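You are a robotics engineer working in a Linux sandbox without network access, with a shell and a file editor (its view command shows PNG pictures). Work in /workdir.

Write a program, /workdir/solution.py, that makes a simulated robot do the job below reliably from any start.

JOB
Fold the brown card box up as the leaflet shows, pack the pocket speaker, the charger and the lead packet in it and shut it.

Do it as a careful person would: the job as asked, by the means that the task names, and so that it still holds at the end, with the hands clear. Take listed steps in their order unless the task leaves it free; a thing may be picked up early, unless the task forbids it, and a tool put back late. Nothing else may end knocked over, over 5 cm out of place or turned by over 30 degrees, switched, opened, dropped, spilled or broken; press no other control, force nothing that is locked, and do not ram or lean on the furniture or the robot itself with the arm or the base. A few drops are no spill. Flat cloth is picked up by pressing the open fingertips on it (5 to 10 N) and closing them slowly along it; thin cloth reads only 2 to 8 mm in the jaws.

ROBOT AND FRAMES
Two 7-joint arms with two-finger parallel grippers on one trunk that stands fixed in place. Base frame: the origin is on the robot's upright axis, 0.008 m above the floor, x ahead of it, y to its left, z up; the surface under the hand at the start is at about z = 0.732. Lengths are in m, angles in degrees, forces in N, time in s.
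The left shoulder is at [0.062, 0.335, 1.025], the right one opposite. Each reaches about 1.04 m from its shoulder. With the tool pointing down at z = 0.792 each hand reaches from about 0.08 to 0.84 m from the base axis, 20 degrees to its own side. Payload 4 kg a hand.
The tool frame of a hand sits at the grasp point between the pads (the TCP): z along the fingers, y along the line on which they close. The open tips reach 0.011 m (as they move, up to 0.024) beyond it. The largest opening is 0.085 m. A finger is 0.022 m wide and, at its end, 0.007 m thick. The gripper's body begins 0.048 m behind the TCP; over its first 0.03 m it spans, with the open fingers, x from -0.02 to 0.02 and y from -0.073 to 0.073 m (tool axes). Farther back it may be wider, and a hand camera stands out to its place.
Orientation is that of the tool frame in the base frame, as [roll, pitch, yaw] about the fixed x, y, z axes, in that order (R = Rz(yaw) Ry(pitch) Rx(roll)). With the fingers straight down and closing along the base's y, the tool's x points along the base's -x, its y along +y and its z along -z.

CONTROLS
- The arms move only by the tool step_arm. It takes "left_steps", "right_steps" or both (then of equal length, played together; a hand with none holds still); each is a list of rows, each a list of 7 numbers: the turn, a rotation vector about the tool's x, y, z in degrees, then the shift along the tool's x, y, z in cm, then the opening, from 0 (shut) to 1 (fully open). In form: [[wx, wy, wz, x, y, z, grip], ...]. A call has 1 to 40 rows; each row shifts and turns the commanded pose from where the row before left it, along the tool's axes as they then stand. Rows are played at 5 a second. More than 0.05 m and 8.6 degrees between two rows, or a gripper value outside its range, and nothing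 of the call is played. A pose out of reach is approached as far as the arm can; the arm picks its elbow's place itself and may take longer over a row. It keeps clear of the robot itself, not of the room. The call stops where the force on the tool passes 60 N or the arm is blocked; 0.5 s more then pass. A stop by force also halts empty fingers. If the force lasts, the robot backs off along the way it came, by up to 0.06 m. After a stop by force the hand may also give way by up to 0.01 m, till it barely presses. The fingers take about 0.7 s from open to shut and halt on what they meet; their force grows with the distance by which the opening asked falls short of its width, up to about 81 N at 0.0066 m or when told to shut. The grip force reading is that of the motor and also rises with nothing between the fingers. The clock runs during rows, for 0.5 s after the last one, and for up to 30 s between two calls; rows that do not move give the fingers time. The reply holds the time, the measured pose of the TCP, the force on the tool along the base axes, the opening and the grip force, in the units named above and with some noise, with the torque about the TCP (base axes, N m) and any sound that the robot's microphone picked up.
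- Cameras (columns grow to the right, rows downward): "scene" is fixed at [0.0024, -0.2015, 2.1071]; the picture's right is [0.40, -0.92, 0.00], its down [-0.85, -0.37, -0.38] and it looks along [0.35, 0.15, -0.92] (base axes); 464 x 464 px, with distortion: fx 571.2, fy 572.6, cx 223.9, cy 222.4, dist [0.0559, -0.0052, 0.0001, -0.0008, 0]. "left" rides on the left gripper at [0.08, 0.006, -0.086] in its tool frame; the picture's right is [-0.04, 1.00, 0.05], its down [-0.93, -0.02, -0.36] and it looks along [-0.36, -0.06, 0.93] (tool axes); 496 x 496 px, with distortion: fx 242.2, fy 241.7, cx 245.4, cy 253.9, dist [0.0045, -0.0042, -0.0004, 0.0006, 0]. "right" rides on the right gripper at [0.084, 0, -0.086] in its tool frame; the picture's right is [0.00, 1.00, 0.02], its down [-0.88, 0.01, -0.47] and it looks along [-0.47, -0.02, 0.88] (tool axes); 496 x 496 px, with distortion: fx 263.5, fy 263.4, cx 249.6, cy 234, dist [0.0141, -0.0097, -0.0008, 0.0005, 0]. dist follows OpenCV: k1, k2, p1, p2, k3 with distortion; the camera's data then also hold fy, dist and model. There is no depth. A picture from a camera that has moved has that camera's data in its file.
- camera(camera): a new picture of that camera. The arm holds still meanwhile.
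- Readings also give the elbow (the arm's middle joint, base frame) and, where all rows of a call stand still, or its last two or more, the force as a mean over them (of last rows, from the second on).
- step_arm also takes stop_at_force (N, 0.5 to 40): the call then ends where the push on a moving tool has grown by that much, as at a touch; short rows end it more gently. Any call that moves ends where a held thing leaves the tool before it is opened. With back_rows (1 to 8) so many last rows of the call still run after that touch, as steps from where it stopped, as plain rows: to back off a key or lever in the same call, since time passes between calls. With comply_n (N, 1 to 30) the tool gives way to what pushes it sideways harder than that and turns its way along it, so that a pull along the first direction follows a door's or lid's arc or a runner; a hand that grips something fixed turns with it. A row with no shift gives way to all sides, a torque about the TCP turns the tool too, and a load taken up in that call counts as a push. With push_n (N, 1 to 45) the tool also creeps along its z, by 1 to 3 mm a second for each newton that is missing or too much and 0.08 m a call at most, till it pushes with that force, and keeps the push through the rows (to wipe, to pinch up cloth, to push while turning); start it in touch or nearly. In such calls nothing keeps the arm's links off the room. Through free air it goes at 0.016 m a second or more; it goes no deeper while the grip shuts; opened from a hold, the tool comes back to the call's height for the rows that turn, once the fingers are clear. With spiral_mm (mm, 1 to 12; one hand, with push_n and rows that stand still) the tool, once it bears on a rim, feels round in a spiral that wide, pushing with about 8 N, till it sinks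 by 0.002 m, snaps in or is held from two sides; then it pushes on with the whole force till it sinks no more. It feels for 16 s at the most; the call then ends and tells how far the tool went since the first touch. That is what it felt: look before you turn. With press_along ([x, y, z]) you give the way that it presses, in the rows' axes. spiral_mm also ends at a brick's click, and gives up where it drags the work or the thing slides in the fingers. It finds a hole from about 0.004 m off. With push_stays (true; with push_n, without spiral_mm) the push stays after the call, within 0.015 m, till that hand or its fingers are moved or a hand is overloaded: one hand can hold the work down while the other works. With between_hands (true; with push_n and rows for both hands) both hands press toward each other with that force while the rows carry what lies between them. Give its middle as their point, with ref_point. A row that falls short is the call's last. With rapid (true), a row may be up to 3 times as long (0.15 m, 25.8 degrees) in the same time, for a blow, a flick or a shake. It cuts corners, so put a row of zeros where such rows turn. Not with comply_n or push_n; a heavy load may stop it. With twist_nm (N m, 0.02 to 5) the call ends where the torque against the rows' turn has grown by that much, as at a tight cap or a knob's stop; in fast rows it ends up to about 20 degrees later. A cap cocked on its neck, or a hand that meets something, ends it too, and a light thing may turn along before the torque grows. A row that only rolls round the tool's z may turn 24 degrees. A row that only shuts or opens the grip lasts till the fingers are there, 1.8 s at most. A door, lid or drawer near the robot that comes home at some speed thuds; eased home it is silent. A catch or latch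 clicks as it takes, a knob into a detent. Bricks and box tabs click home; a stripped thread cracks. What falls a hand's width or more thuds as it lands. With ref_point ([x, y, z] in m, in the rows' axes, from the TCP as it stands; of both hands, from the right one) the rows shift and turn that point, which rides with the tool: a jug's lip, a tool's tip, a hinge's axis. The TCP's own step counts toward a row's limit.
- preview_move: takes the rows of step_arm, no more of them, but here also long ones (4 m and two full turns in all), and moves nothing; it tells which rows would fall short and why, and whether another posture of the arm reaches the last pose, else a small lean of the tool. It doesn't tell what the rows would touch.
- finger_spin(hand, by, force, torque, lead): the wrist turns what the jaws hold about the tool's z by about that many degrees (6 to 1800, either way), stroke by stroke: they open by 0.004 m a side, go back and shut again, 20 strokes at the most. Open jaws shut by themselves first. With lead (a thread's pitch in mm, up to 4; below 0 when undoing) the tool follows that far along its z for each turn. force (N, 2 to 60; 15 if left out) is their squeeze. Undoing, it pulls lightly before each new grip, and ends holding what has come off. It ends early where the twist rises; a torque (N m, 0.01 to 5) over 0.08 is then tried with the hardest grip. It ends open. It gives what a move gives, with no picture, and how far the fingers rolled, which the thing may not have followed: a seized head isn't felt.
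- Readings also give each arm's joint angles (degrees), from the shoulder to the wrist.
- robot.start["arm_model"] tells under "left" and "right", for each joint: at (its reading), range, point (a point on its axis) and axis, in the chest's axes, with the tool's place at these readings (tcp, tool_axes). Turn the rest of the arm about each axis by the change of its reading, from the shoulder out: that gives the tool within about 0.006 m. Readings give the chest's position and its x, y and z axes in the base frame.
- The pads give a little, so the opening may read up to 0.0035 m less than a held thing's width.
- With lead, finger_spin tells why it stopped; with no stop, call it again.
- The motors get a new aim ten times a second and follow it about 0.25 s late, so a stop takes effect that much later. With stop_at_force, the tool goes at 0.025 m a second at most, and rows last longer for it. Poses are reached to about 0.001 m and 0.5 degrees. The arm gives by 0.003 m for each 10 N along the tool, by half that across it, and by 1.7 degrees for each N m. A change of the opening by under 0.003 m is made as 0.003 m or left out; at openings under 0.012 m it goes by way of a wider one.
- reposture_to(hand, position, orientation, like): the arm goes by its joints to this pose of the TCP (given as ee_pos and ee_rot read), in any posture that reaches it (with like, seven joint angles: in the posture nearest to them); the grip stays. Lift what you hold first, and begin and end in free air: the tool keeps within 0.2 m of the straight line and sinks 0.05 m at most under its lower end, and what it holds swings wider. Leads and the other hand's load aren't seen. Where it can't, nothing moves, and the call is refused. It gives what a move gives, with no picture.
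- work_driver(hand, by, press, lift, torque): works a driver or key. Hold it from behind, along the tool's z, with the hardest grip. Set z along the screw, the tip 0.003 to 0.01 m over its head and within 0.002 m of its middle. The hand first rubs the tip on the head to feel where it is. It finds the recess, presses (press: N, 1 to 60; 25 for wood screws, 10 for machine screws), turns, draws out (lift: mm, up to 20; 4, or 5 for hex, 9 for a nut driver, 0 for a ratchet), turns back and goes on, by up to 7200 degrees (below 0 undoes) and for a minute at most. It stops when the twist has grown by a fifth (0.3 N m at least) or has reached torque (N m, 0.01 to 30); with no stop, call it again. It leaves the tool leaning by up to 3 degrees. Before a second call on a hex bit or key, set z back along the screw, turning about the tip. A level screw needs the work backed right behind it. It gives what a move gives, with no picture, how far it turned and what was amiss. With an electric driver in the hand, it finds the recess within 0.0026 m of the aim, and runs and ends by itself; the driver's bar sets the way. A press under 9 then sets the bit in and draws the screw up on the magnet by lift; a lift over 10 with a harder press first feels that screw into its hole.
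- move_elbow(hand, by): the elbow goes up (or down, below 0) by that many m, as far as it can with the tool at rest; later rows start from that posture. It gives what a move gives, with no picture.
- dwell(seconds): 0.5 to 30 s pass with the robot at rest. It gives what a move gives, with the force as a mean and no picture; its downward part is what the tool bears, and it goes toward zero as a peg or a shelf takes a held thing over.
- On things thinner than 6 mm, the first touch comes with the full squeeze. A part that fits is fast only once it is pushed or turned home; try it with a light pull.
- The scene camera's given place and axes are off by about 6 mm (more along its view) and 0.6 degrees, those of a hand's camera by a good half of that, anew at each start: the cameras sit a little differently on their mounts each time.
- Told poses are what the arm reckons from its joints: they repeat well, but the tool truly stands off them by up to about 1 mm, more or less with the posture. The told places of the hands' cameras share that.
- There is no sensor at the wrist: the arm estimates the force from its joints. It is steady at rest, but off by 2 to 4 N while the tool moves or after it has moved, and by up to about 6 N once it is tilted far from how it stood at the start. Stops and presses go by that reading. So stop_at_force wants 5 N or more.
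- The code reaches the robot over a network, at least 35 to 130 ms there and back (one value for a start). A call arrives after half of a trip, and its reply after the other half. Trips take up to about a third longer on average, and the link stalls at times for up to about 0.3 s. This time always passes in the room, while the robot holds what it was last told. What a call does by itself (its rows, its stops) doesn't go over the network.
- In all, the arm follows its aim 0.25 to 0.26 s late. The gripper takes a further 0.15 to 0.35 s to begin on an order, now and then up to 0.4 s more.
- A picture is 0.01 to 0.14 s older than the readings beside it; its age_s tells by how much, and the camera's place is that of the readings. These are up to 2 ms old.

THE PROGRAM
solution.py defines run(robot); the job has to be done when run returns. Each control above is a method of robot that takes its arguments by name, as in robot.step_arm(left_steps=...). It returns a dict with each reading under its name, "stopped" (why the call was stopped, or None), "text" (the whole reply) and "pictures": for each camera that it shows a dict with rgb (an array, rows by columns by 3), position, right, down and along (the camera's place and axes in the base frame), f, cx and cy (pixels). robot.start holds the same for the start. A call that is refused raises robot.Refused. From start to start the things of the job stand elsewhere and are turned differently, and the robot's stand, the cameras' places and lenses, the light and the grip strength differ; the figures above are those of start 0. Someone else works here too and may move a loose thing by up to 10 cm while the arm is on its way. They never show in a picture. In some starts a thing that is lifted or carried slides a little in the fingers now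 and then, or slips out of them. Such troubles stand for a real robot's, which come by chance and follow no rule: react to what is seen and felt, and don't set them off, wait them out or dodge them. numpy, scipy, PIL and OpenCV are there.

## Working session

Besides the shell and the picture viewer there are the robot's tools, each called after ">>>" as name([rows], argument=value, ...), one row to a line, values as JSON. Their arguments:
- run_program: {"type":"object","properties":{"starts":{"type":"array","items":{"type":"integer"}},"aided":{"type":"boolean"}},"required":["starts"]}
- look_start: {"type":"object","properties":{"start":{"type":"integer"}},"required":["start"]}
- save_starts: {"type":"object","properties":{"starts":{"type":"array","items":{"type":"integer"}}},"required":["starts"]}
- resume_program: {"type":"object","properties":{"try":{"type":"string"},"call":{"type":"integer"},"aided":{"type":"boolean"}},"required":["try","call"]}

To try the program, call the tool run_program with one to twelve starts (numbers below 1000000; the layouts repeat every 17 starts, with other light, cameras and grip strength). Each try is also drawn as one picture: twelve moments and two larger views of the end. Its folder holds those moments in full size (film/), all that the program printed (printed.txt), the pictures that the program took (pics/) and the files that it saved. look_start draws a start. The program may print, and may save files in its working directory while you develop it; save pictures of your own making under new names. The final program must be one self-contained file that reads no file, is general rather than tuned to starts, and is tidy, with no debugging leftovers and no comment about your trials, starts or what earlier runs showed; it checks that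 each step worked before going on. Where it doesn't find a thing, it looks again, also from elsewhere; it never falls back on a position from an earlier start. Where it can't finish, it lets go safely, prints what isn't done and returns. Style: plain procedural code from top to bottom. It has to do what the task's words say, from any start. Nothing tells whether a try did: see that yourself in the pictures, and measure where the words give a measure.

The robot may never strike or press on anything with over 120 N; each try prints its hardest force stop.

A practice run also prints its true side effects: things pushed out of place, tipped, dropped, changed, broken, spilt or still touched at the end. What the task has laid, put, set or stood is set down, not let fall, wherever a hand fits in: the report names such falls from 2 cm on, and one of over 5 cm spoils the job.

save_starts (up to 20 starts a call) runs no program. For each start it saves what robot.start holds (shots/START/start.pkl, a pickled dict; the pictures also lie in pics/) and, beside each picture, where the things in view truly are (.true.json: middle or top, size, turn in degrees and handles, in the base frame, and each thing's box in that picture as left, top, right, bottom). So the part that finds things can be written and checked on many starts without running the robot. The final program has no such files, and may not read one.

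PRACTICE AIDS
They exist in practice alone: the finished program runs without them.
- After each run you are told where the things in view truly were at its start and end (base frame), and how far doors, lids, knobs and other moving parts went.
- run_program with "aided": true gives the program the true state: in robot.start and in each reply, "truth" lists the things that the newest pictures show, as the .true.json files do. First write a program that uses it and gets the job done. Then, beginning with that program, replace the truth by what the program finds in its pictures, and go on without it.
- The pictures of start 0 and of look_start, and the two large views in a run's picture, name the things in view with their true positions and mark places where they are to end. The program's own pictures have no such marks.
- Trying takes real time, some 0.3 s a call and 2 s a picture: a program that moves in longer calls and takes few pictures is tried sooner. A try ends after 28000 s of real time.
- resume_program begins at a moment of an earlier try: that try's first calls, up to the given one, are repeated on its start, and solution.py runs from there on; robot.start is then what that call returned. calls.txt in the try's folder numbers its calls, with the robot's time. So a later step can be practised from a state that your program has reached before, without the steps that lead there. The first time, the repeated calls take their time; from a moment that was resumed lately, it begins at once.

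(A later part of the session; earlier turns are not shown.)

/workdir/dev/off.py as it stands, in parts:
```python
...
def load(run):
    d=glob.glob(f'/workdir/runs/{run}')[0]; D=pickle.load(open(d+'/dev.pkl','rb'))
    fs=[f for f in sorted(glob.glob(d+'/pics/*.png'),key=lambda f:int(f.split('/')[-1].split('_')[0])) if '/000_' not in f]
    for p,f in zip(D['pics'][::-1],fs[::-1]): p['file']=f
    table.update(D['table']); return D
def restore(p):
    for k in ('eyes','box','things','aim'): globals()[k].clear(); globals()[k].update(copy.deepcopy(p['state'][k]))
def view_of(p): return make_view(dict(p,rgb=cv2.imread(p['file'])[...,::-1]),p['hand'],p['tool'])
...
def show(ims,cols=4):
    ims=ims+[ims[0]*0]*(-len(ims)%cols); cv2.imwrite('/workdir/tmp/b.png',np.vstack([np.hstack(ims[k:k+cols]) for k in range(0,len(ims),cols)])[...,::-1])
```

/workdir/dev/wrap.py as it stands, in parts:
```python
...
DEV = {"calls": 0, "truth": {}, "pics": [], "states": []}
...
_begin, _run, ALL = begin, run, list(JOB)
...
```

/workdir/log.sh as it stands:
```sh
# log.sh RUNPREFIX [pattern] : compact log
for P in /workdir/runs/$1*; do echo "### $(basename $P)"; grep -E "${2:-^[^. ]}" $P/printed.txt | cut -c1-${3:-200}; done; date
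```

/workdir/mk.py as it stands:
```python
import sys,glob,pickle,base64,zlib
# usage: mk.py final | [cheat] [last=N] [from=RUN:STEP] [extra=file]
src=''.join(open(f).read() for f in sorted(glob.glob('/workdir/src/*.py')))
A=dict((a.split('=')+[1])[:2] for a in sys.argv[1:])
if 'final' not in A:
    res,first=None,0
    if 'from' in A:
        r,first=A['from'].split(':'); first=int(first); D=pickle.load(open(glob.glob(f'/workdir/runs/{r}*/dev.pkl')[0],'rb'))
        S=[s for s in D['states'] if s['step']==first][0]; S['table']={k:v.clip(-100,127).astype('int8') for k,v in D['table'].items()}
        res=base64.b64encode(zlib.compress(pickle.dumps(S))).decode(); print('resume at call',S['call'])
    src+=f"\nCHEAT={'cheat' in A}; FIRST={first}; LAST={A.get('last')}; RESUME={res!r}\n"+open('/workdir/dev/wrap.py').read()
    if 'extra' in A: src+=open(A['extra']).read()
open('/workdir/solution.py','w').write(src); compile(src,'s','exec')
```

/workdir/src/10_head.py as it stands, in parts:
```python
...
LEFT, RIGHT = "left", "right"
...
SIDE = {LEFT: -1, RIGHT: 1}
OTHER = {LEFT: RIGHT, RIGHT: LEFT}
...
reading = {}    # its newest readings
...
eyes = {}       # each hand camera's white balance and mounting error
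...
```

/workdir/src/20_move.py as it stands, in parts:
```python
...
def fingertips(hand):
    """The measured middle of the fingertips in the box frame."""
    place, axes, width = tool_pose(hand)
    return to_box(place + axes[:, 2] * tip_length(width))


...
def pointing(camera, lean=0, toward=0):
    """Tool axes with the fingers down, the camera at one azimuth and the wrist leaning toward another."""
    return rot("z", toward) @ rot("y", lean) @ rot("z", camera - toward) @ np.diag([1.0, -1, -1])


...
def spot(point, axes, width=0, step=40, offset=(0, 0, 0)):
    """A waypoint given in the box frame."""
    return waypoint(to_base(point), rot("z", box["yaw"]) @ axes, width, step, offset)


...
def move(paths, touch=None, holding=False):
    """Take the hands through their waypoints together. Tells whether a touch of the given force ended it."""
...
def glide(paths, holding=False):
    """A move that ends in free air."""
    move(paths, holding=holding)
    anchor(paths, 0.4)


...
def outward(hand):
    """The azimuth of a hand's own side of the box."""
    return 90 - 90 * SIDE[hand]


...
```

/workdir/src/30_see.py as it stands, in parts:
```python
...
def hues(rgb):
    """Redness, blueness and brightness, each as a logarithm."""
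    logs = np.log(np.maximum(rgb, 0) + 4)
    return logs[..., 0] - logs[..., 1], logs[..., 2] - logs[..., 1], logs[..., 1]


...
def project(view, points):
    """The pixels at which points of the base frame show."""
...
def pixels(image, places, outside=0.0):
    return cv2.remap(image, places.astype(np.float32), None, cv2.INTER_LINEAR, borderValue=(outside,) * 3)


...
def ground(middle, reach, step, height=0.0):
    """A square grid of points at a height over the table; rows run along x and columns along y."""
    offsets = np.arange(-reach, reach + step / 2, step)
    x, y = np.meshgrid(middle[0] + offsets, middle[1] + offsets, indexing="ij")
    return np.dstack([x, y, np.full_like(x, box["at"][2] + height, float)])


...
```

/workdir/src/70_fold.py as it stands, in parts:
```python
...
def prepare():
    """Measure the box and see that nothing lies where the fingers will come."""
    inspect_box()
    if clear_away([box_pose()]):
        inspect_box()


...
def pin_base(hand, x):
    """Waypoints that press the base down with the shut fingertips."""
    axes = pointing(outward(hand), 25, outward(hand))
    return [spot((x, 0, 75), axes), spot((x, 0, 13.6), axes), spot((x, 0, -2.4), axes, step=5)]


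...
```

```bash
cd /workdir && grep -A 16 "step 2" runs/043_start8/printed.txt | grep -E "lift_edge|fold_side" | cut -c1-200; echo; grep -B14 -A4 ">> 48" runs/043_start14/printed.txt | cut -c1-170 | grep -v "pick_up:9"; echo;  grep -A 22 "step 6" runs/043_start7/printed.txt | cut -c1-220
```

```text
== step 2 fold_side ('right',) call 54 t=102
. 58 106 fold_side:1060 L[-0 -0 13] e[0 0 0] F[-1 1 3] w0.0/38 R[150 0 9] e[1 -0 -1] F[0 -3 -2] w0.0/38 |  err[0.2 -0.8 0.1 0.0] t0
. 59 107 fold_side:1061 L[0 0 7] e[-0 -0 -10] F[-5 -3 19] w0.0/37 |  err[0.2 -0.8 0.1 0.0] t0
. 60 111 lift_edge:1052 R[124 0 28] e[-0 -0 -1] F[2 0 0] w0.0/38 |  err[-3.6 0.7 0.1 0.0] t0
. 62 115 lift_edge:1056 R[149 0 26] e[0 -0 -0] F[-0 -2 -0] w0.0/37 |  err[-3.6 0.7 0.1 0.0] t0
. 63 120 lift_edge:1052 R[120 0 27] e[0 -0 -1] F[-0 -2 -2] w0.0/38 | RS1 err[-6.6 1.0 0.1 0.0] t0
. 65 123 lift_edge:1056 R[149 0 26] e[0 0 -0] F[0 -1 -3] w0.0/37 | RS1 err[-6.6 1.0 0.1 0.0] t0
. 66 128 lift_edge:1052 R[117 0 25] e[1 -0 -1] F[2 -1 -2] w0.0/38 | RS1 err[-11.6 1.6 0.1 0.0] t0
. 68 132 lift_edge:1056 R[149 0 27] e[1 -0 -1] F[-1 -1 -1] w0.0/38 | RS1 err[-11.6 1.6 0.1 0.0] t0

. 35 66 park:931 L[-351 61 39] e[0 1 1] F[-1 -2 2] w48.2/25 |  err[0.8 -0.1 0.7 0.5] t0
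. 36 68 set_down:918 L[-350 61 7] e[-0 1 0] F[1 -1 3] w48.2/26 |  err[0.8 -0.1 0.7 0.5] t0
. 37 70 set_down:924 L[-351 62 100] e[0 0 0] F[1 -1 1] w56.5/0 |  err[0.8 -0.1 0.7 0.5] t0
THG 38 | cha 569 210 34x49 e -0.5 0.7 l0.7 a-2
. 39 72 raise_hands:323 L[-351 62 131] e[0 0 -0] F[-1 -0 1] w56.5/0 |  err[0.8 -0.1 0.7 0.5] t0
. 40 74 look_at_box:811 L[-110 42 190] e[0 1 0] F[-2 1 2] w85.0/0 R[108 18 190] e[1 -0 0] F[1 -0 0] w85.0/0 |  err[0.8 -0.1 0.7 0.5] t0
LOC 42 [0.97] 548 -145 276 err[0.8 0.2 0.7 0.5] t0  0.1s
THG 42 | lea 426 -332 30x57 e 1.7 0.3 l0.0 a0
. 43 81 slide_blank:992 L[-115 114 12] e[-0 -0 -0] F[-2 1 -1] w0.0/78 R[115 113 13] e[0 1 -1] F[1 0 0] w0.0/78 |  err[0.8 0.2 0.7 0.5] t0
. 44 83 slide_blank:993 L[-115 113 0] e[-0 0 -2] F[-1 -2 2] w0.0/78 R[115 113 0] e[-0 0 -2] F[2 -1 3] w0.0/78 |  err[0.8 0.2 0.7 0.5] t0
. 45 85 slide_blank:1002 L[-115 113 0] e[-0 0 -2] F[2 1 4] w0.0/78 R[115 113 0] e[0 0 -2] F[4 1 4] w0.0/78 |  err[4.1 1.6 0.7 0.5] t0
. 46 88 slide_blank:1002 L[-116 113 0] e[1 0 -2] F[3 -1 5] w0.0/77 R[115 113 0] e[-0 1 -2] F[4 1 4] w0.0/78 |  err[8.8 -2.3 0.7 2.5] t0
. 47 91 slide_blank:1002 L[-118 111 0] e[3 3 -2] F[-2 -2 5] w0.0/78 R[114 112 0] e[1 1 -2] F[-1 2 4] w0.0/78 |  err[10.2 -6.7 0.7 3.8] t0
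>> 48 ['heard: thud, thud']
. 48 93 slide_blank:1002 L[-118 110 0] e[3 3 -2] F[-2 -4 6] w0.0/77 R[115 112 0] e[-0 2 -2] F[-1 2 4] w0.0/78 |  err[13.0 -8.0 0.7 4.0] t0
. 49 96 slide_blank:1002 L[-115 111 0] e[0 3 -2] F[0 -2 4] w0.0/77 R[118 111 0] e[-2 3 -1] F[4 -2 3] w0.0/77 |  err[15.0 -8.5 0.7 4.0] t0
. 50 98 slide_blank:1002 L[-115 112 -0] e[0 2 -1] F[1 -1 5] w0.0/78 R[118 110 0] e[-3 3 -2] F[5 -3 5] w0.0/77 |  err[15.0 -9.0 0.7 4.0] t0
. 51 100 slide_blank:1003 L[-140 113 101] e[0 1 -1] F[0 0 2] w0.0/77 R[140 112 101] e[-0 2 -1] F[1 0 -0] w0.0/78 |  err[13.0 -8.0 0.7 4.0] t0

== step 6 fold_front_wall () call 141 t=298
. 142 299 look_at_box:811 L[-107 2 190] e[0 0 0] F[-0 2 -1] w85.0/0 R[106 57 189] e[0 0 1] F[-1 1 0] w85.0/0 | RS74 RFE89 RBE89 LS73 LFE91 LBE90 err[1.9 1.3 0.8 0.4] t0
LOC 144 [0.9] 423 233 256 err[2.0 0.9 0.8 0.5] t0 RS74/74 RFE90/89 RBE91/89 LS74/73 LFE93/91 LBE88/90 0.3s
THG 144 | cha 320 465 35x47 e 2.2 -0.1 l-3.3 a0
. 145 304 fold_front_wall:1160 L[-92 11 19] e[0 1 1] F[-1 0 0] w35.6/0 R[60 -110 150] e[0 0 -0] F[-0 1 -0] w85.0/0 | RS74 RFE89 RBE89 LS73 LFE91 LBE90 err[2.0 0.9 0.8 0.5] t0
. 146 306 fold_front_wall:1161 L[-87 13 20] e[0 -1 -0] F[-0 0 0] w2.7/81 | RS74 RFE89 RBE88 LS90 LFE91 LBE90 err[0.1 0.4 0.8 0.5] t0
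. 148 310 raise_front_wall:1104 R[0 -121 15] e[-0 1 -1] F[0 0 -0] w85.0/0 | RS74 RFE89 RBE88 LS90 LFE91 LBE90 err[0.1 0.4 0.8 -0.5] t0
. 149 314 raise_front_wall:1106 R[0 -87 50] e[-0 6 -1] F[1 -7 2] w85.0/1 | FW17 WT15 IW14 RS74 RFE89 RBE88 LS90 LFE91 LBE90 err[-1.2 5.2 0.8 0.5] t1
. 151 319 raise_front_wall:1109 R[1 -105 6] e[-1 3 -0] F[-0 -5 1] w85.0/0 | FW2 WT1 IW-1 RS74 RFE89 RBE88 LS90 LFE91 LBE90 err[0.3 3.5 0.8 0.5] t0
. 152 322 raise_front_wall:1110 R[-1 -80 35] e[1 14 -11] F[8 -15 16] w85.0/1 | FW1 WT18 IW38 RS74 RFE89 RBE88 LS90 LFE91 LBE90 err[-1.2 9.3 1.8 0.5] t2
. 153 325 raise_front_wall:1111 R[-1 -104 26] e[1 3 -2] F[-2 -4 4] w3.2/80 | FW3 WT20 IW67 BW-1 RS74 RFE89 RBE88 LS90 LFE91 LBE90 err[0.0 4.5 0.8 0.5] t1
. 155 330 raise_front_wall:1114 R[-1 -53 73] e[1 1 -4] F[-3 -4 10] w2.7/81 | FW89 WT3 IW-1 RS74 RFE89 RBE88 LS90 LFE91 LBE90 err[0.3 3.5 0.8 0.5] t0
. 157 337 raise_front_wall:1116 R[0 -83 110] e[-0 -2 -0] F[1 1 -1] w48.0/0 | FW50 WT8 IW16 RS74 RFE89 RBE88 LS90 LFE91 LBE90 err[0.1 0.4 0.8 0.5] t0
. 158 341 roll_inner_wall:1129 R[74 -119 45] e[-0 -1 -1] F[-0 0 0] w85.0/0 | FW50 WT8 IW16 RS74 RFE89 RBE88 LS90 LFE91 LBE90 err[0.1 0.4 0.8 0.5] t0
. 159 345 roll_inner_wall:1130 R[44 -13 40] e[-0 3 -3] F[4 -5 6] w85.0/4 | FW91 WT33 IW63 RS92 RFE91 RBE88 LS90 LFE92 LBE90 err[-1.9 4.0 0.8 1.5] t0
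. 160 349 roll_inner_wall:1132 R[28 -67 11] e[0 -0 -1] F[2 0 3] w85.0/0 | FW37 WT31 IW62 RS80 RFE89 RBE88 LS90 LFE91 LBE90 err[-2.6 -1.4 0.8 -0.5] t0
. 161 352 roll_inner_wall:1134 R[26 -54 27] e[1 2 -15] F[8 -5 21] w6.0/5 | FW90 WT-1 IW6 RS80 RFE90 RBE88 LS90 LFE91 LBE90 err[-2.1 0.8 0.8 -0.5] t0
the right hand does not hold the front wall; trying again
. 163 357 let_go:334 L[-88 30 78] e[0 -1 -0] F[0 -1 1] w22.8/0 R[26 -52 87] e[0 -1 -0] F[-1 1 -1] w26.0/0 | FW56 WT10 IW24 BW1 RS79 RFE82 RBE88 LS80 LFE91 LBE90 err[-2.5 18.3 1.8 1.5] t1
. 164 358 raise_hands:323 L[-88 30 190] e[-0 -1 0] F[0 0 -1] w22.8/0 R[27 -52 190] e[-0 -1 -0] F[1 2 0] w26.0/0 | FW52 WT10 IW24 RS79 RFE82 RBE88 LS80 LFE91 LBE90 err[-2.5 18.3 0.8 1.5] t0
. 165 361 look_at_box:811 L[-106 3 190] e[-0 -1 -0] F[-1 1 -1] w85.0/0 R[107 58 189] e[-0 -1 1] F[0 1 0] w85.0/0 | FW52 WT10 IW24 RS79 RFE82 RBE88 LS80 LFE91 LBE90 err[-2.5 18.3 0.8 1.5] t0
LOC 167 [0.92] 442 232 257 err[1.2 -0.6 0.8 0.5] t0 FW51/52 WT34/10 IW0/24 RS80/79 RFE84/82 RBE92/88 LS81/80 LFE35/91 LBE60/90 0.5s
CHEAT left front ear
```

```bash
cd /workdir && sed -n '/step 3/,/trying/p' runs/043_start11/printed.txt | cut -c1-200; sed -n '/step 6/,/trying/p' runs/043_start11/printed.txt | cut -c1-220
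```

```text
== step 3 fold_side ('left',) call 51 t=120
. 52 122 look_at_box:811 L[-109 16 191] e[-0 -0 -1] F[2 1 0] w85.0/0 R[109 44 190] e[1 1 -0] F[-2 -0 -1] w84.8/0 | RS78 err[-0.0 -1.7 0.1 0.3] t0
LOC 54 [0.97] 436 215 263 err[-0.2 -1.5 0.1 0.3] t0 RS82/78 0.2s
THG 54 | poc 322 448 56x56 e 2.0 -1.3 l2.0 a0
. 55 124 fold_side:1060 R[0 -0 14] e[-0 0 -1] F[-0 -0 -1] w0.0/70 L[-151 -1 8] e[0 0 0] F[1 0 1] w0.0/66 | RS78 err[-0.2 -1.5 0.1 0.3] t0
. 56 126 fold_side:1061 R[-0 0 8] e[0 -0 -10] F[5 -2 16] w0.0/78 | RS78 err[-0.2 -1.5 0.1 0.3] t0
. 57 131 lift_edge:1052 L[-124 -0 28] e[0 0 -1] F[-1 -1 -2] w0.0/66 | RS78 err[2.8 -1.1 0.1 0.3] t0
. 59 134 lift_edge:1056 L[-149 -0 26] e[-0 0 -0] F[2 -2 1] w0.0/65 | RS78 err[2.7 -0.1 0.1 0.3] t0
. 60 139 lift_edge:1052 L[-121 0 27] e[-0 -0 -1] F[-0 -0 -2] w0.0/66 | RS78 err[6.7 0.4 0.1 0.3] t0
. 62 143 lift_edge:1056 L[-149 -0 27] e[-0 0 -1] F[2 -1 1] w0.0/65 | RS78 err[6.7 0.4 0.1 0.3] t0
. 63 148 lift_edge:1052 L[-124 0 27] e[6 -0 -2] F[-13 1 2] w0.0/78 | RS78 LS37 err[10.6 0.9 0.1 0.3] t0
. 65 152 lift_edge:1056 L[-149 -0 26] e[-1 1 -0] F[2 -0 -0] w0.0/65 | RS78 LS16 err[9.6 0.8 0.1 0.3] t0
. 66 157 fold_side:1065 L[-72 -1 22] e[-0 1 -1] F[-2 -1 -1] w0.0/65 | RS78 LS17 err[9.6 0.8 0.1 0.3] t0
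. 68 167 fold_side:1068 L[-126 -0 76] e[0 0 -1] F[-1 0 -2] w0.0/65 | RS78 LS17 err[9.6 0.8 0.1 0.3] t0
. 69 168 raise_hands:323 L[-126 0 129] e[-0 -0 -0] F[-0 -2 -3] w0.0/65 R[0 -1 120] e[-0 1 0] F[0 -1 -1] w0.0/69 | RS78 LS17 err[9.6 0.8 0.1 0.3] t0
. 70 170 look_at_box:811 L[-109 16 190] e[-0 0 -0] F[-0 -2 -2] w84.8/0 R[109 44 191] e[0 0 -1] F[-1 1 0] w85.0/0 | RS78 LS17 err[9.6 0.8 0.1 0.3] t0
LOC 72 [0.96] 437 204 263 err[-0.4 -1.2 0.1 -0.3] t0 RS82/78 LS17/17 0.2s
THG 72 | poc 322 448 56x56 e 1.9 -1.2 l2.0 a0
the left side is not folded; trying again
== step 6 fold_front_wall () call 117 t=270
. 118 272 look_at_box:811 L[-109 18 191] e[-1 -1 -1] F[0 -2 0] w85.0/0 R[109 42 190] e[0 0 -0] F[-0 -0 1] w84.8/0 | RS72 RFE91 RBE90 LS74 LFE91 LBE89 err[-0.6 -1.7 0.1 -0.5] t0
LOC 120 [0.93] 438 206 263 err[-0.4 -1.5 0.1 -0.5] t0 RS75/72 RFE93/91 RBE93/90 LS78/74 LFE92/91 LBE92/89 0.3s
THG 120
. 121 276 fold_front_wall:1160 L[-91 12 19] e[-1 -0 1] F[-1 -1 1] w36.4/0 R[60 -110 150] e[-0 0 -0] F[1 -0 -0] w84.8/0 | RS72 RFE91 RBE90 LS74 LFE91 LBE89 err[-0.4 -1.5 0.1 -0.5] t0
. 122 278 fold_front_wall:1161 L[-87 12 21] e[0 0 -1] F[-2 -0 4] w2.9/82 | RS72 RFE91 RBE90 LS90 LFE91 LBE89 err[-0.3 -2.5 0.1 0.5] t0
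. 124 281 raise_front_wall:1104 R[1 -121 14] e[-1 0 -1] F[-1 0 1] w84.8/0 | RS72 RFE91 RBE90 LS90 LFE91 LBE89 err[-0.3 -2.5 0.1 0.5] t0
. 125 285 raise_front_wall:1106 R[-0 -86 49] e[0 5 -1] F[1 -8 3] w85.0/4 | FW9 WT29 IW14 RS72 RFE91 RBE90 LS90 LFE91 LBE89 err[-0.9 3.5 0.1 0.5] t0
. 127 291 raise_front_wall:1109 R[0 -106 6] e[-0 4 -0] F[1 -6 1] w85.0/3 | WT10 IW-1 RS72 RFE91 RBE90 LS90 LFE91 LBE89 err[-0.7 1.5 0.1 0.5] t0
. 128 294 raise_front_wall:1110 R[-1 -68 25] e[1 2 -1] F[-1 -4 2] w85.0/2 | FW5 WT63 IW12 RS72 RFE91 RBE90 LS90 LFE91 LBE89 err[0.2 2.6 0.1 0.5] t0
. 129 297 raise_front_wall:1111 R[-0 -103 25] e[0 2 -1] F[-1 -1 1] w2.9/82 | FW11 WT69 IW10 RS72 RFE91 RBE90 LS90 LFE91 LBE89 err[0.5 -0.4 0.1 0.5] t0
. 131 301 raise_front_wall:1114 R[1 -55 67] e[-1 3 2] F[-4 -5 -10] w2.9/82 | FW90 WT7 IW-7 RS72 RFE91 RBE90 LS91 LFE91 LBE89 err[2.4 0.8 5.1 0.5] t2
. 133 308 raise_front_wall:1116 R[0 -84 111] e[-0 -1 -1] F[-2 0 -1] w48.1/0 | FW50 WT27 RS72 RFE91 RBE90 LS90 LFE91 LBE89 err[-0.3 -2.5 0.1 0.5] t0
. 134 312 roll_inner_wall:1129 R[75 -120 44] e[-1 -0 0] F[-1 1 2] w85.0/0 | FW50 WT27 RS72 RFE91 RBE90 LS90 LFE91 LBE89 err[-0.3 -2.5 0.1 0.5] t0
. 135 317 roll_inner_wall:1130 R[44 -9 39] e[-0 -1 -2] F[3 -2 5] w85.0/1 | FW91 WT79 IW10 RS92 RFE91 RBE90 LS90 LFE91 LBE89 err[-0.6 0.5 0.1 0.5] t0
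. 136 320 roll_inner_wall:1132 R[28 -62 11] e[1 -5 -1] F[-1 6 0] w85.0/1 | FW89 WT98 IW30 RS90 RFE90 RBE90 LS90 LFE90 LBE89 err[-0.9 -5.6 0.1 -1.5] t0
. 137 324 roll_inner_wall:1134 R[28 -53 10] e[-0 1 2] F[2 -2 -2] w9.2/30 | FW90 WT70 IW110 BW1 RS88 RFE90 RBE90 LS92 LFE90 LBE89 LW1 err[-0.6 0.5 5.1 0.5] t3
. 139 327 roll_inner_wall:1137 R[28 -52 65] e[0 -1 -0] F[-0 0 0] w40.3/0 | FW52 WT53 IW59 RS82 RFE87 RBE90 LS90 LFE90 LBE89 LW1 err[0.6 -1.4 0.1 -0.5] t0
. 140 330 fold_front_wall:1166 L[-170 12 130] e[1 -0 -0] F[1 -1 -1] w30.1/0 | FW52 WT53 IW59 RS82 RFE87 RBE90 LS81 LFE90 LBE89 LW1 err[0.6 -1.4 0.1 -0.5] t0
. 141 332 lock_tabs:1146 R[28 -51 55] e[-0 -1 -1] F[-1 1 4] w0.0/63 | FW52 WT53 IW60 RS82 RFE87 RBE90 LS82 LFE90 LBE89 LW1 err[0.6 -1.4 0.1 -0.5] t0
. 142 334 lock_tabs:1147 R[28 -50 48] e[0 -2 -5] F[3 0 12] w0.0/78 | FW51 WT56 IW67 RS90 RFE90 RBE90 LS90 LFE93 LBE89 LW1 err[0.6 -1.4 0.1 -0.5] t0
. 143 336 lock_tabs:1148 R[28 -52 65] e[-0 -0 0] F[-1 -0 0] w0.0/63 | FW50 WT53 IW60 RS81 RFE89 RBE90 LS80 LFE91 LBE89 LW1 err[0.6 -1.4 0.1 -0.5] t0
. 144 337 lock_tabs:1146 R[47 -51 56] e[1 -1 -2] F[0 0 5] w0.0/62 | FW51 WT53 IW60 RS82 RFE90 RBE90 LS81 LFE92 LBE89 LW1 err[0.6 -1.4 0.1 -0.5] t0
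. 145 340 lock_tabs:1147 R[47 -50 48] e[1 -2 -7] F[3 -1 15] w0.0/78 | FW50 WT56 IW67 RS90 RFE93 RBE90 LS90 LFE95 LBE89 LW1 err[0.6 -1.4 0.1 -0.5] t0
. 146 341 lock_tabs:1148 R[48 -52 64] e[0 0 1] F[-1 1 -1] w0.0/62 | FW48 WT54 IW60 RS80 RFE91 RBE90 LS80 LFE91 LBE89 LW1 err[0.6 -1.4 0.1 -0.5] t0
. 147 344 lock_tabs:1146 R[-48 -51 55] e[0 -1 -1] F[-1 1 5] w0.0/63 | FW49 WT54 IW61 RS81 RFE92 RBE90 LS81 LFE92 LBE89 LW1 err[0.6 -1.4 0.1 -0.5] t0
. 148 346 lock_tabs:1147 R[-48 -51 49] e[0 -1 -8] F[4 1 13] w0.0/77 | FW48 WT56 IW67 RS89 RFE96 RBE90 LS89 LFE95 LBE89 LW1 err[0.6 -1.4 0.1 -0.5] t0
. 149 348 lock_tabs:1148 R[-48 -52 64] e[-0 0 1] F[-1 -1 0] w0.0/62 | FW47 WT54 IW60 RS80 RFE92 RBE90 LS80 LFE91 LBE89 LW1 err[0.6 -1.4 0.1 -0.5] t0
. 150 350 lock_tabs:1146 R[-0 -52 55] e[0 0 -1] F[-2 -0 5] w0.0/62 | FW47 WT54 IW61 RS80 RFE94 RBE90 LS81 LFE92 LBE89 LW1 err[0.6 -1.4 0.1 -0.5] t0
. 151 353 lock_tabs:1147 R[-0 -51 48] e[0 -1 -11] F[6 -0 20] w0.0/77 | FW47 WT57 IW67 RS89 RFE102 RBE90 LS89 LFE100 LBE89 LW1 err[0.6 -1.4 0.1 -0.5] t0
. 152 354 lock_tabs:1148 R[0 -53 64] e[-0 1 1] F[-1 0 -1] w0.0/62 | FW46 WT54 IW60 RS79 RFE92 RBE90 LS80 LFE91 LBE89 LW1 err[0.6 -1.4 0.1 -0.5] t0
the inner wall's tabs have not clicked; trying again
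```

```bash
cd /workdir
sed -n '1,/step 2/p' runs/043_start14/printed.txt | grep -E "THG|LOC|park|set_down|pick_up:9.[0-9] .*/[1-9]" | cut -c1-200
```

```text
THG 16 | lea 425 -331 30x56 e 1.0 1.2 l-1.5 a0 | cha 538 89 37x50 e -0.5 1.0 l2.4 a-1
LOC 20 [0.96] 548 -145 276 err[0.8 -0.1 0.7 0.5] t0  0.2s
THG 20 | lea 425 -332 32x57 e 1.3 0.3 l0.0 a0
THG 23 | cha 540 89 35x49 e 1.0 1.3 l1.1 a-0
THG 25 | cha 540 89 34x47 e 0.7 1.2 l-1.0 a-0
. 28 53 pick_up:902 L[-234 18 7] e[0 0 -0] F[-0 -0 1] w51.5/1 |  err[0.8 -0.1 0.7 0.5] t0
. 31 59 pick_up:902 L[-234 18 7] e[0 0 0] F[1 1 1] w48.2/2 |  err[0.8 -0.1 0.7 0.5] t0
. 32 61 pick_up:902 L[-234 17 8] e[0 1 -0] F[-1 0 3] w48.2/12 |  err[0.8 -0.1 0.7 0.5] t0
. 33 63 pick_up:902 L[-234 18 7] e[0 0 0] F[1 -0 2] w48.2/26 |  err[0.8 -0.1 0.7 0.5] t0
. 34 64 pick_up:904 L[-234 18 39] e[1 0 -0] F[1 -1 -1] w48.2/25 |  err[0.8 -0.1 0.7 0.5] t0
. 35 66 park:931 L[-351 61 39] e[0 1 1] F[-1 -2 2] w48.2/25 |  err[0.8 -0.1 0.7 0.5] t0
. 36 68 set_down:918 L[-350 61 7] e[-0 1 0] F[1 -1 3] w48.2/26 |  err[0.8 -0.1 0.7 0.5] t0
. 37 70 set_down:924 L[-351 62 100] e[0 0 0] F[1 -1 1] w56.5/0 |  err[0.8 -0.1 0.7 0.5] t0
THG 38 | cha 569 210 34x49 e -0.5 0.7 l0.7 a-2
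LOC 42 [0.97] 548 -145 276 err[0.8 0.2 0.7 0.5] t0  0.1s
THG 42 | lea 426 -332 30x57 e 1.7 0.3 l0.0 a0
LOC 55 [0.97] 466 -13 274 err[0.2 0.6 0.7 0.1] t0  0.2s
THG 55 | cha 568 209 36x49 e -0.6 -0.5 l1.1 a-0
LOC 66 [0.97] 468 -10 273 err[0.6 0.3 0.7 0.2] t0  0.1s
THG 66 | cha 568 208 35x49 e -0.6 -0.9 l1.1 a-0
```

View /workdir/runs/043_start14/film.png

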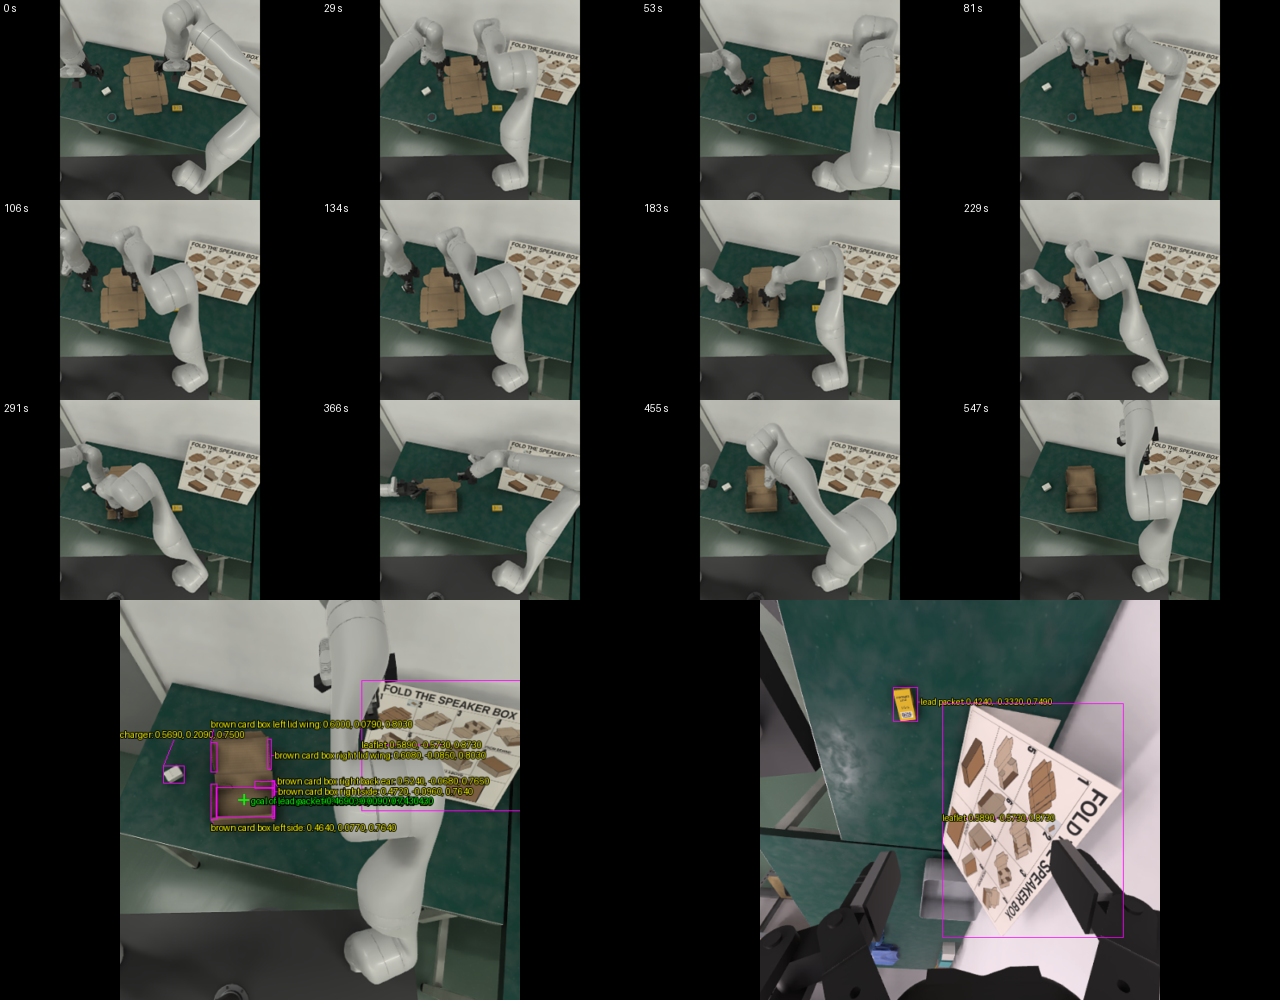

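```bash
cd /workdir && cat > tmp/t8.py <<'E'
exec(open('/workdir/dev/off.py').read())
ims=[];ms=[]
D=load('043_start14')
for p in D['pics'][:8]:
    restore(D['pics'][7]); v=view_of(p)
    g=ground((374,43),50,.625,20)
    pl=project(v,g); rgb=pixels(v['rgb'],pl); ims.append((rgb*1.8).clip(0,255).astype(np.uint8)); ms.append(np.dstack([(pixels(v['card'],pl)*127+127).astype(np.uint8)]*3))
    r,b,l=hues(rgb); d=np.linalg.norm(g[...,:2]-(374,43),axis=2)
    print(p['call'],p['hand'],eyes[p['hand']]['gain'],[[round(float(np.median(c[m])),2) for c in (r,b,l)] for m in (d<15,(d>22)&(d<24),d>45)])
show(ims+ms,8)
E
python3 tmp/t8.py
```

```text
5 left [1.02 1.   1.02] [[-0.0, 0.04, 4.46], [-0.4, -0.02, 4.86], [-0.26, -0.06, 4.39]]
6 right [0.94 1.   0.96] [[-0.0, -0.0, 4.8], [-0.01, -0.01, 3.9], [-0.04, -0.04, 4.38]]
8 left [1.02 1.   1.02] [[0.0, 0.0, 1.39], [0.0, 0.0, 1.39], [0.0, 0.0, 1.39]]
9 right [0.94 1.   0.96] [[0.0, 0.0, 1.39], [0.0, 0.0, 1.39], [0.0, 0.0, 1.39]]
11 left [1.02 1.   1.02] [[0.0, 0.0, 1.39], [0.0, 0.0, 1.39], [0.0, 0.0, 1.39]]
12 right [0.94 1.   0.96] [[-0.03, -0.03, 3.54], [-0.04, -0.04, 3.56], [-0.05, -0.04, 3.56]]
19 left [1.02 1.   1.02] [[0.0, 0.0, 1.39], [0.0, 0.0, 1.39], [0.0, 0.0, 1.39]]
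20 right [0.94 1.   0.96] [[-0.02, -0.03, 3.4], [-0.04, -0.04, 3.62], [-0.05, -0.05, 3.64]]
```

View /workdir/tmp/b.png

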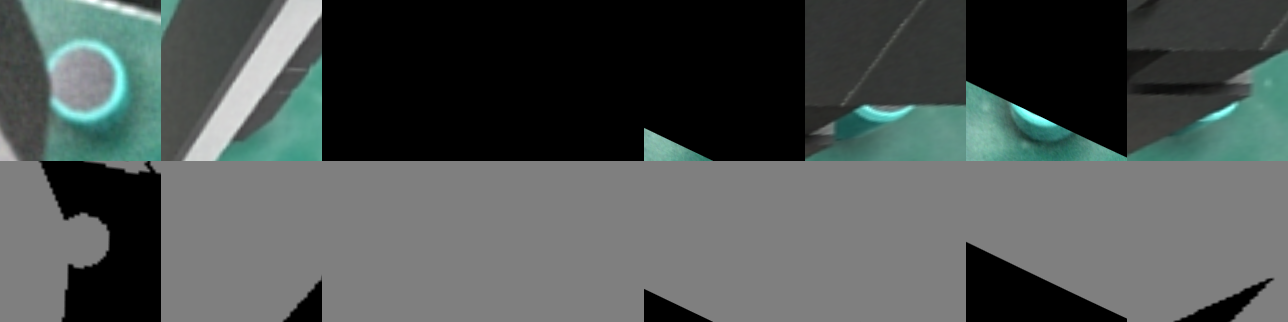

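```bash
cd /workdir && cat > tmp/x1.py <<'E'

def exp(hand):
    def pad(x, z, step=40, lean=0):
        return spot((SIDE[hand] * (86.5 + x), 0, z), pointing(outward(hand), lean, outward(hand)), 0, step, (-11, 0, 0))
    def go(*w):
        move({hand: list(w), OTHER[hand]: pin_base(OTHER[hand], 0)[2:]})
        print('   z %.2f x %.2f' % (fingertips(hand)[2], fingertips(hand)[0]), reading[hand+'_ee_rot'], DEV['truth']['right side']['now'])
    prepare()
    glide({OTHER[hand]: pin_base(OTHER[hand], 0)[:2], hand: [pad(53.5, 75), pad(53.5, 8)]})
    go(pad(50.5, 2, 5))
    for z in (0,-2): go(pad(50.5, z, 5))
    for x in (44,40,36,33): go(pad(x,-1,4))
    for z in (0.5,2,3.5,5,7,10): go(pad(33,z,4))
ALL[2]=('x',exp,RIGHT)
E
python3 mk.py cheat from=043_start8:2 last=3 extra=tmp/x1.py
```

```text
resume at call 54
```

>>> resume_program(try="043_start8", call=54, aided=true)

```text
start 8: the program ran to its end; ended at 116 s after 17 calls; force stops 0; side effects: speaker box is still touched; picture: runs/044_start8/film.png
truly, at the start (base frame, m): brown card box middle [0.632, 0.033, 0.747], turned -98.0 degrees; pocket speaker middle [0.669, -0.266, 0.757], turned 41.0 degrees; brown card box inside top [0.634, 0.032, 0.749], turned -98.0 degrees; charger middle [0.6, 0.292, 0.755], turned -102.0 degrees; lead packet middle [0.738, 0.21, 0.754], turned -112.0 degrees; brown card box left front ear middle [0.565, 0.151, 0.747], turned to -0.0 degrees (shut 90.0, open 0.0); brown card box right front ear middle [0.537, -0.065, 0.747], turned to -0.0 degrees (shut 90.0, open 0.0); brown card box left side middle [0.646, 0.141, 0.747], turned to 0.0 degrees (shut 90.0, open 0.0); brown card box right side middle [0.618, -0.076, 0.747], turned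 to 0.0 degrees (shut 90.0, open 0.0); brown card box inner wall middle [0.503, 0.05, 0.747], turned to 0.0 degrees (shut 90.0, open 0.0); brown card box wall top middle [0.528, 0.046, 0.747], turned to -0.0 degrees (shut 90.0, open 0.0); brown card box front wall middle [0.553, 0.043, 0.747], turned to -0.0 degrees (shut 90.0, open 0.0); brown card box right back ear middle [0.696, -0.086, 0.747], turned to 0.0 degrees (shut 90.0, open 0.0); brown card box left back ear middle [0.724, 0.13, 0.747], turned to 0.0 degrees (shut 90.0, open 0.0)
truly, at the end (base frame, m): brown card box middle [0.562, 0.083, 0.747], turned -84.0 degrees; pocket speaker middle [0.669, -0.266, 0.757], turned 41.0 degrees; brown card box inside top [0.564, 0.083, 0.749], turned -84.0 degrees; charger middle [0.6, 0.292, 0.755], turned -102.0 degrees; brown card box right side middle [0.575, -0.026, 0.748], turned to 1.0 degrees (shut 90.0, open 0.0); brown card box back wall middle [0.641, 0.092, 0.747], turned to 0.0 degrees (shut 90.0, open 0.0); brown card box front wall middle [0.484, 0.074, 0.747], turned to 0.0 degrees (shut 90.0, open 0.0); brown card box right back ear middle [0.653, -0.017, 0.748], turned to 0.0 degrees (shut 90.0, open 0.0); brown card box right front ear middle [0.493, -0.035, 0.748], turned to 0.0 degrees (shut 90.0, open 0.0); brown card box left side middle [0.55, 0.191, 0.747], turned to 0.0 degrees (shut 90.0, open 0.0); brown card box wall top middle [0.458, 0.071, 0.747], turned to -0.0 degrees (shut 90.0, open 0.0); brown card box left back ear middle [0.628, 0.2, 0.747], turned to 0.0 degrees (shut 90.0, open 0.0); brown card box inner wall middle [0.433, 0.068, 0.747], turned to -0.0 degrees (shut 90.0, open 0.0); brown card box left front ear middle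 [0.469, 0.182, 0.747], turned to 0.0 degrees (shut 90.0, open 0.0); brown card box lid middle [0.715, 0.1, 0.747], turned to -0.0 degrees (shut 90.0, open 0.0); brown card box right lid wing middle [0.728, 0.003, 0.747], turned to 0.0 degrees (shut 90.0, open 0.0)
truly, parts that move: brown card box left front ear turns from 90 (shut) to 0 (open) degrees: -0 at the start, -0 to -0 on the way, 0 at the end; brown card box right front ear turns from 90 (shut) to 0 (open) degrees: -0 at the start, -0 to -0 on the way, 0 at the end; brown card box left side turns from 90 (shut) to 0 (open) degrees: 0 at the start, 0 to 0 on the way, 0 at the end; brown card box right side turns from 90 (shut) to 0 (open) degrees: 0 at the start, 0 to 5.3 on the way, 1 at the end; brown card box inner wall turns from 90 (shut) to 0 (open) degrees: 0 at the start, 0 to 0 on the way, -0 at the end; brown card box wall top turns from 90 (shut) to 0 (open) degrees: -0 at the start, -0 to -0 on the way, -0 at the end; brown card box front wall turns from 90 (shut) to 0 (open) degrees: -0 at the start, -0 to -0 on the way, 0 at the end; brown card box right back ear turns from 90 (shut) to 0 (open) degrees: 0 at the start, 0 to 0 on the way, 0 at the end
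```

```bash
cd /workdir && ./log.sh 044 '[a-z]' 170
```

```text
### 044_start8
== step 2 exp ('right',) call 54 t=102
. 55 103 look_at_box:811 L[-109 44 189] e[0 -1 1] F[2 -1 3] w85.0/0 R[109 18 190] e[1 -1 0] F[1 -1 -2] w85.0/0 |  err[0.1 -1.2 0.1 0.0] t0
LOC 57 [0.92] 563 76 277 err[0.1 -1.2 0.1 0.0] t0  0.1s
THG 57 | cha 601 291 31x43 e 1.0 -1.0 l-0.8 a1
. 58 105 exp:1474 L[0 -1 13] e[-0 1 0] F[-1 1 2] w0.0/38 R[150 0 9] e[0 -1 -1] F[1 -1 -2] w0.0/38 |  err[0.1 -1.2 0.1 0.0] t0
. 59 107 go:1471 R[148 -1 2] e[0 0 -0] F[2 -0 -1] w0.0/38 L[1 0 7] e[-0 -0 -9] F[-4 -1 18] w0.0/37 |  err[0.1 -1.2 0.1 0.0] t0
   z 2.15 x 147.59 [179.8, 0.2, -83.0] -0.0
. 60 108 go:1471 R[147 -0 0] e[1 0 -0] F[0 -1 -0] w0.0/38 L[1 0 7] e[-1 -0 -9] F[-4 -1 18] w0.0/36 |  err[0.1 -1.2 0.1 0.0] t0
   z 0.35 x 146.92 [179.8, 0.2, -83.1] -0.0
. 61 108 go:1471 R[147 -0 0] e[1 0 -2] F[0 -1 2] w0.0/38 L[1 0 7] e[-1 -0 -9] F[-4 -1 18] w0.0/37 |  err[0.1 -1.2 0.1 0.0] t0
   z 0.25 x 146.83 [179.9, 0.2, -83.1] -0.0
. 62 109 go:1471 R[143 0 0] e[-1 -1 -1] F[5 0 2] w0.0/37 L[1 0 7] e[-1 -0 -9] F[-4 -1 18] w0.0/38 |  err[0.1 -1.2 0.1 0.0] t0
   z 0.45 x 142.86 [179.8, 0.0, -83.1] -0.0
. 63 110 go:1471 R[143 0 0] e[-5 -0 -1] F[8 0 2] w0.0/37 L[1 0 7] e[-1 -0 -9] F[-4 -1 18] w0.0/36 |  err[0.1 -1.2 0.1 0.0] t0
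   z 0.45 x 142.73 [179.8, -0.2, -83.3] -0.0
. 64 111 go:1471 R[140 1 0] e[-6 -1 -1] F[10 -0 3] w0.0/37 L[0 2 7] e[-0 -2 -10] F[-5 0 18] w0.0/37 |  err[-2.9 -0.8 0.1 0.0] t0
   z 0.45 x 139.65 [179.8, -0.4, -83.3] -0.0
. 65 112 go:1471 R[136 1 1] e[-5 -1 -2] F[10 -1 3] w0.0/37 L[0 3 8] e[-0 -3 -10] F[-4 2 17] w0.0/36 |  err[-6.9 -0.3 0.1 -1.0] t0
   z 0.75 x 135.93 [179.9, -0.4, -83.3] -0.0
. 66 112 go:1471 R[136 1 1] e[-5 -1 -0] F[9 0 1] w0.0/37 L[0 3 7] e[-0 -3 -10] F[-4 2 18] w0.0/37 |  err[-6.9 -0.3 0.1 -1.0] t0
   z 0.75 x 135.78 [179.9, -0.3, -83.3] 0.0
. 67 113 go:1471 R[136 1 1] e[-5 -1 1] F[9 1 -1] w0.0/37 L[0 3 7] e[0 -3 -10] F[-4 2 18] w0.0/37 |  err[-6.9 -0.3 0.1 -1.0] t0
   z 0.95 x 135.81 [179.8, -0.4, -83.3] 0.2
. 68 114 go:1471 R[136 0 2] e[-5 -0 1] F[9 0 -1] w0.0/37 L[0 3 7] e[0 -3 -10] F[-4 2 18] w0.0/37 | RS2 err[-6.9 -0.3 0.1 -1.0] t0
   z 2.45 x 135.63 [179.8, -0.4, -83.3] 2.0
. 69 115 go:1471 R[136 0 3] e[-5 -0 2] F[9 -1 -2] w0.0/37 L[0 3 7] e[0 -3 -10] F[-4 2 18] w0.0/37 | RS3 err[-6.9 -0.3 0.1 -1.0] t0
   z 3.05 x 135.53 [179.7, -0.4, -83.3] 3.0
. 70 116 go:1471 R[136 -0 6] e[-5 0 1] F[7 -1 -2] w0.0/37 L[-0 3 7] e[0 -3 -10] F[-4 2 18] w0.0/37 | RS5 err[-6.9 -0.3 0.1 -1.0] t0
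   z 5.95 x 135.55 [179.8, -0.3, -83.2] 5.3
. 71 116 go:1471 R[130 -0 10] e[1 0 -0] F[0 -2 -1] w0.0/38 L[-0 3 7] e[0 -3 -10] F[-4 2 18] w0.0/37 | RS1 err[-6.9 -0.3 0.1 -1.0] t0
   z 10.45 x 129.50 [179.8, 0.2, -83.0] 1.0
The box is folded, packed and shut.
END 71 t=116 RS1 err[-6.9 -0.3 0.1 -1.0] t0
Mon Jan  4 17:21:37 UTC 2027
```

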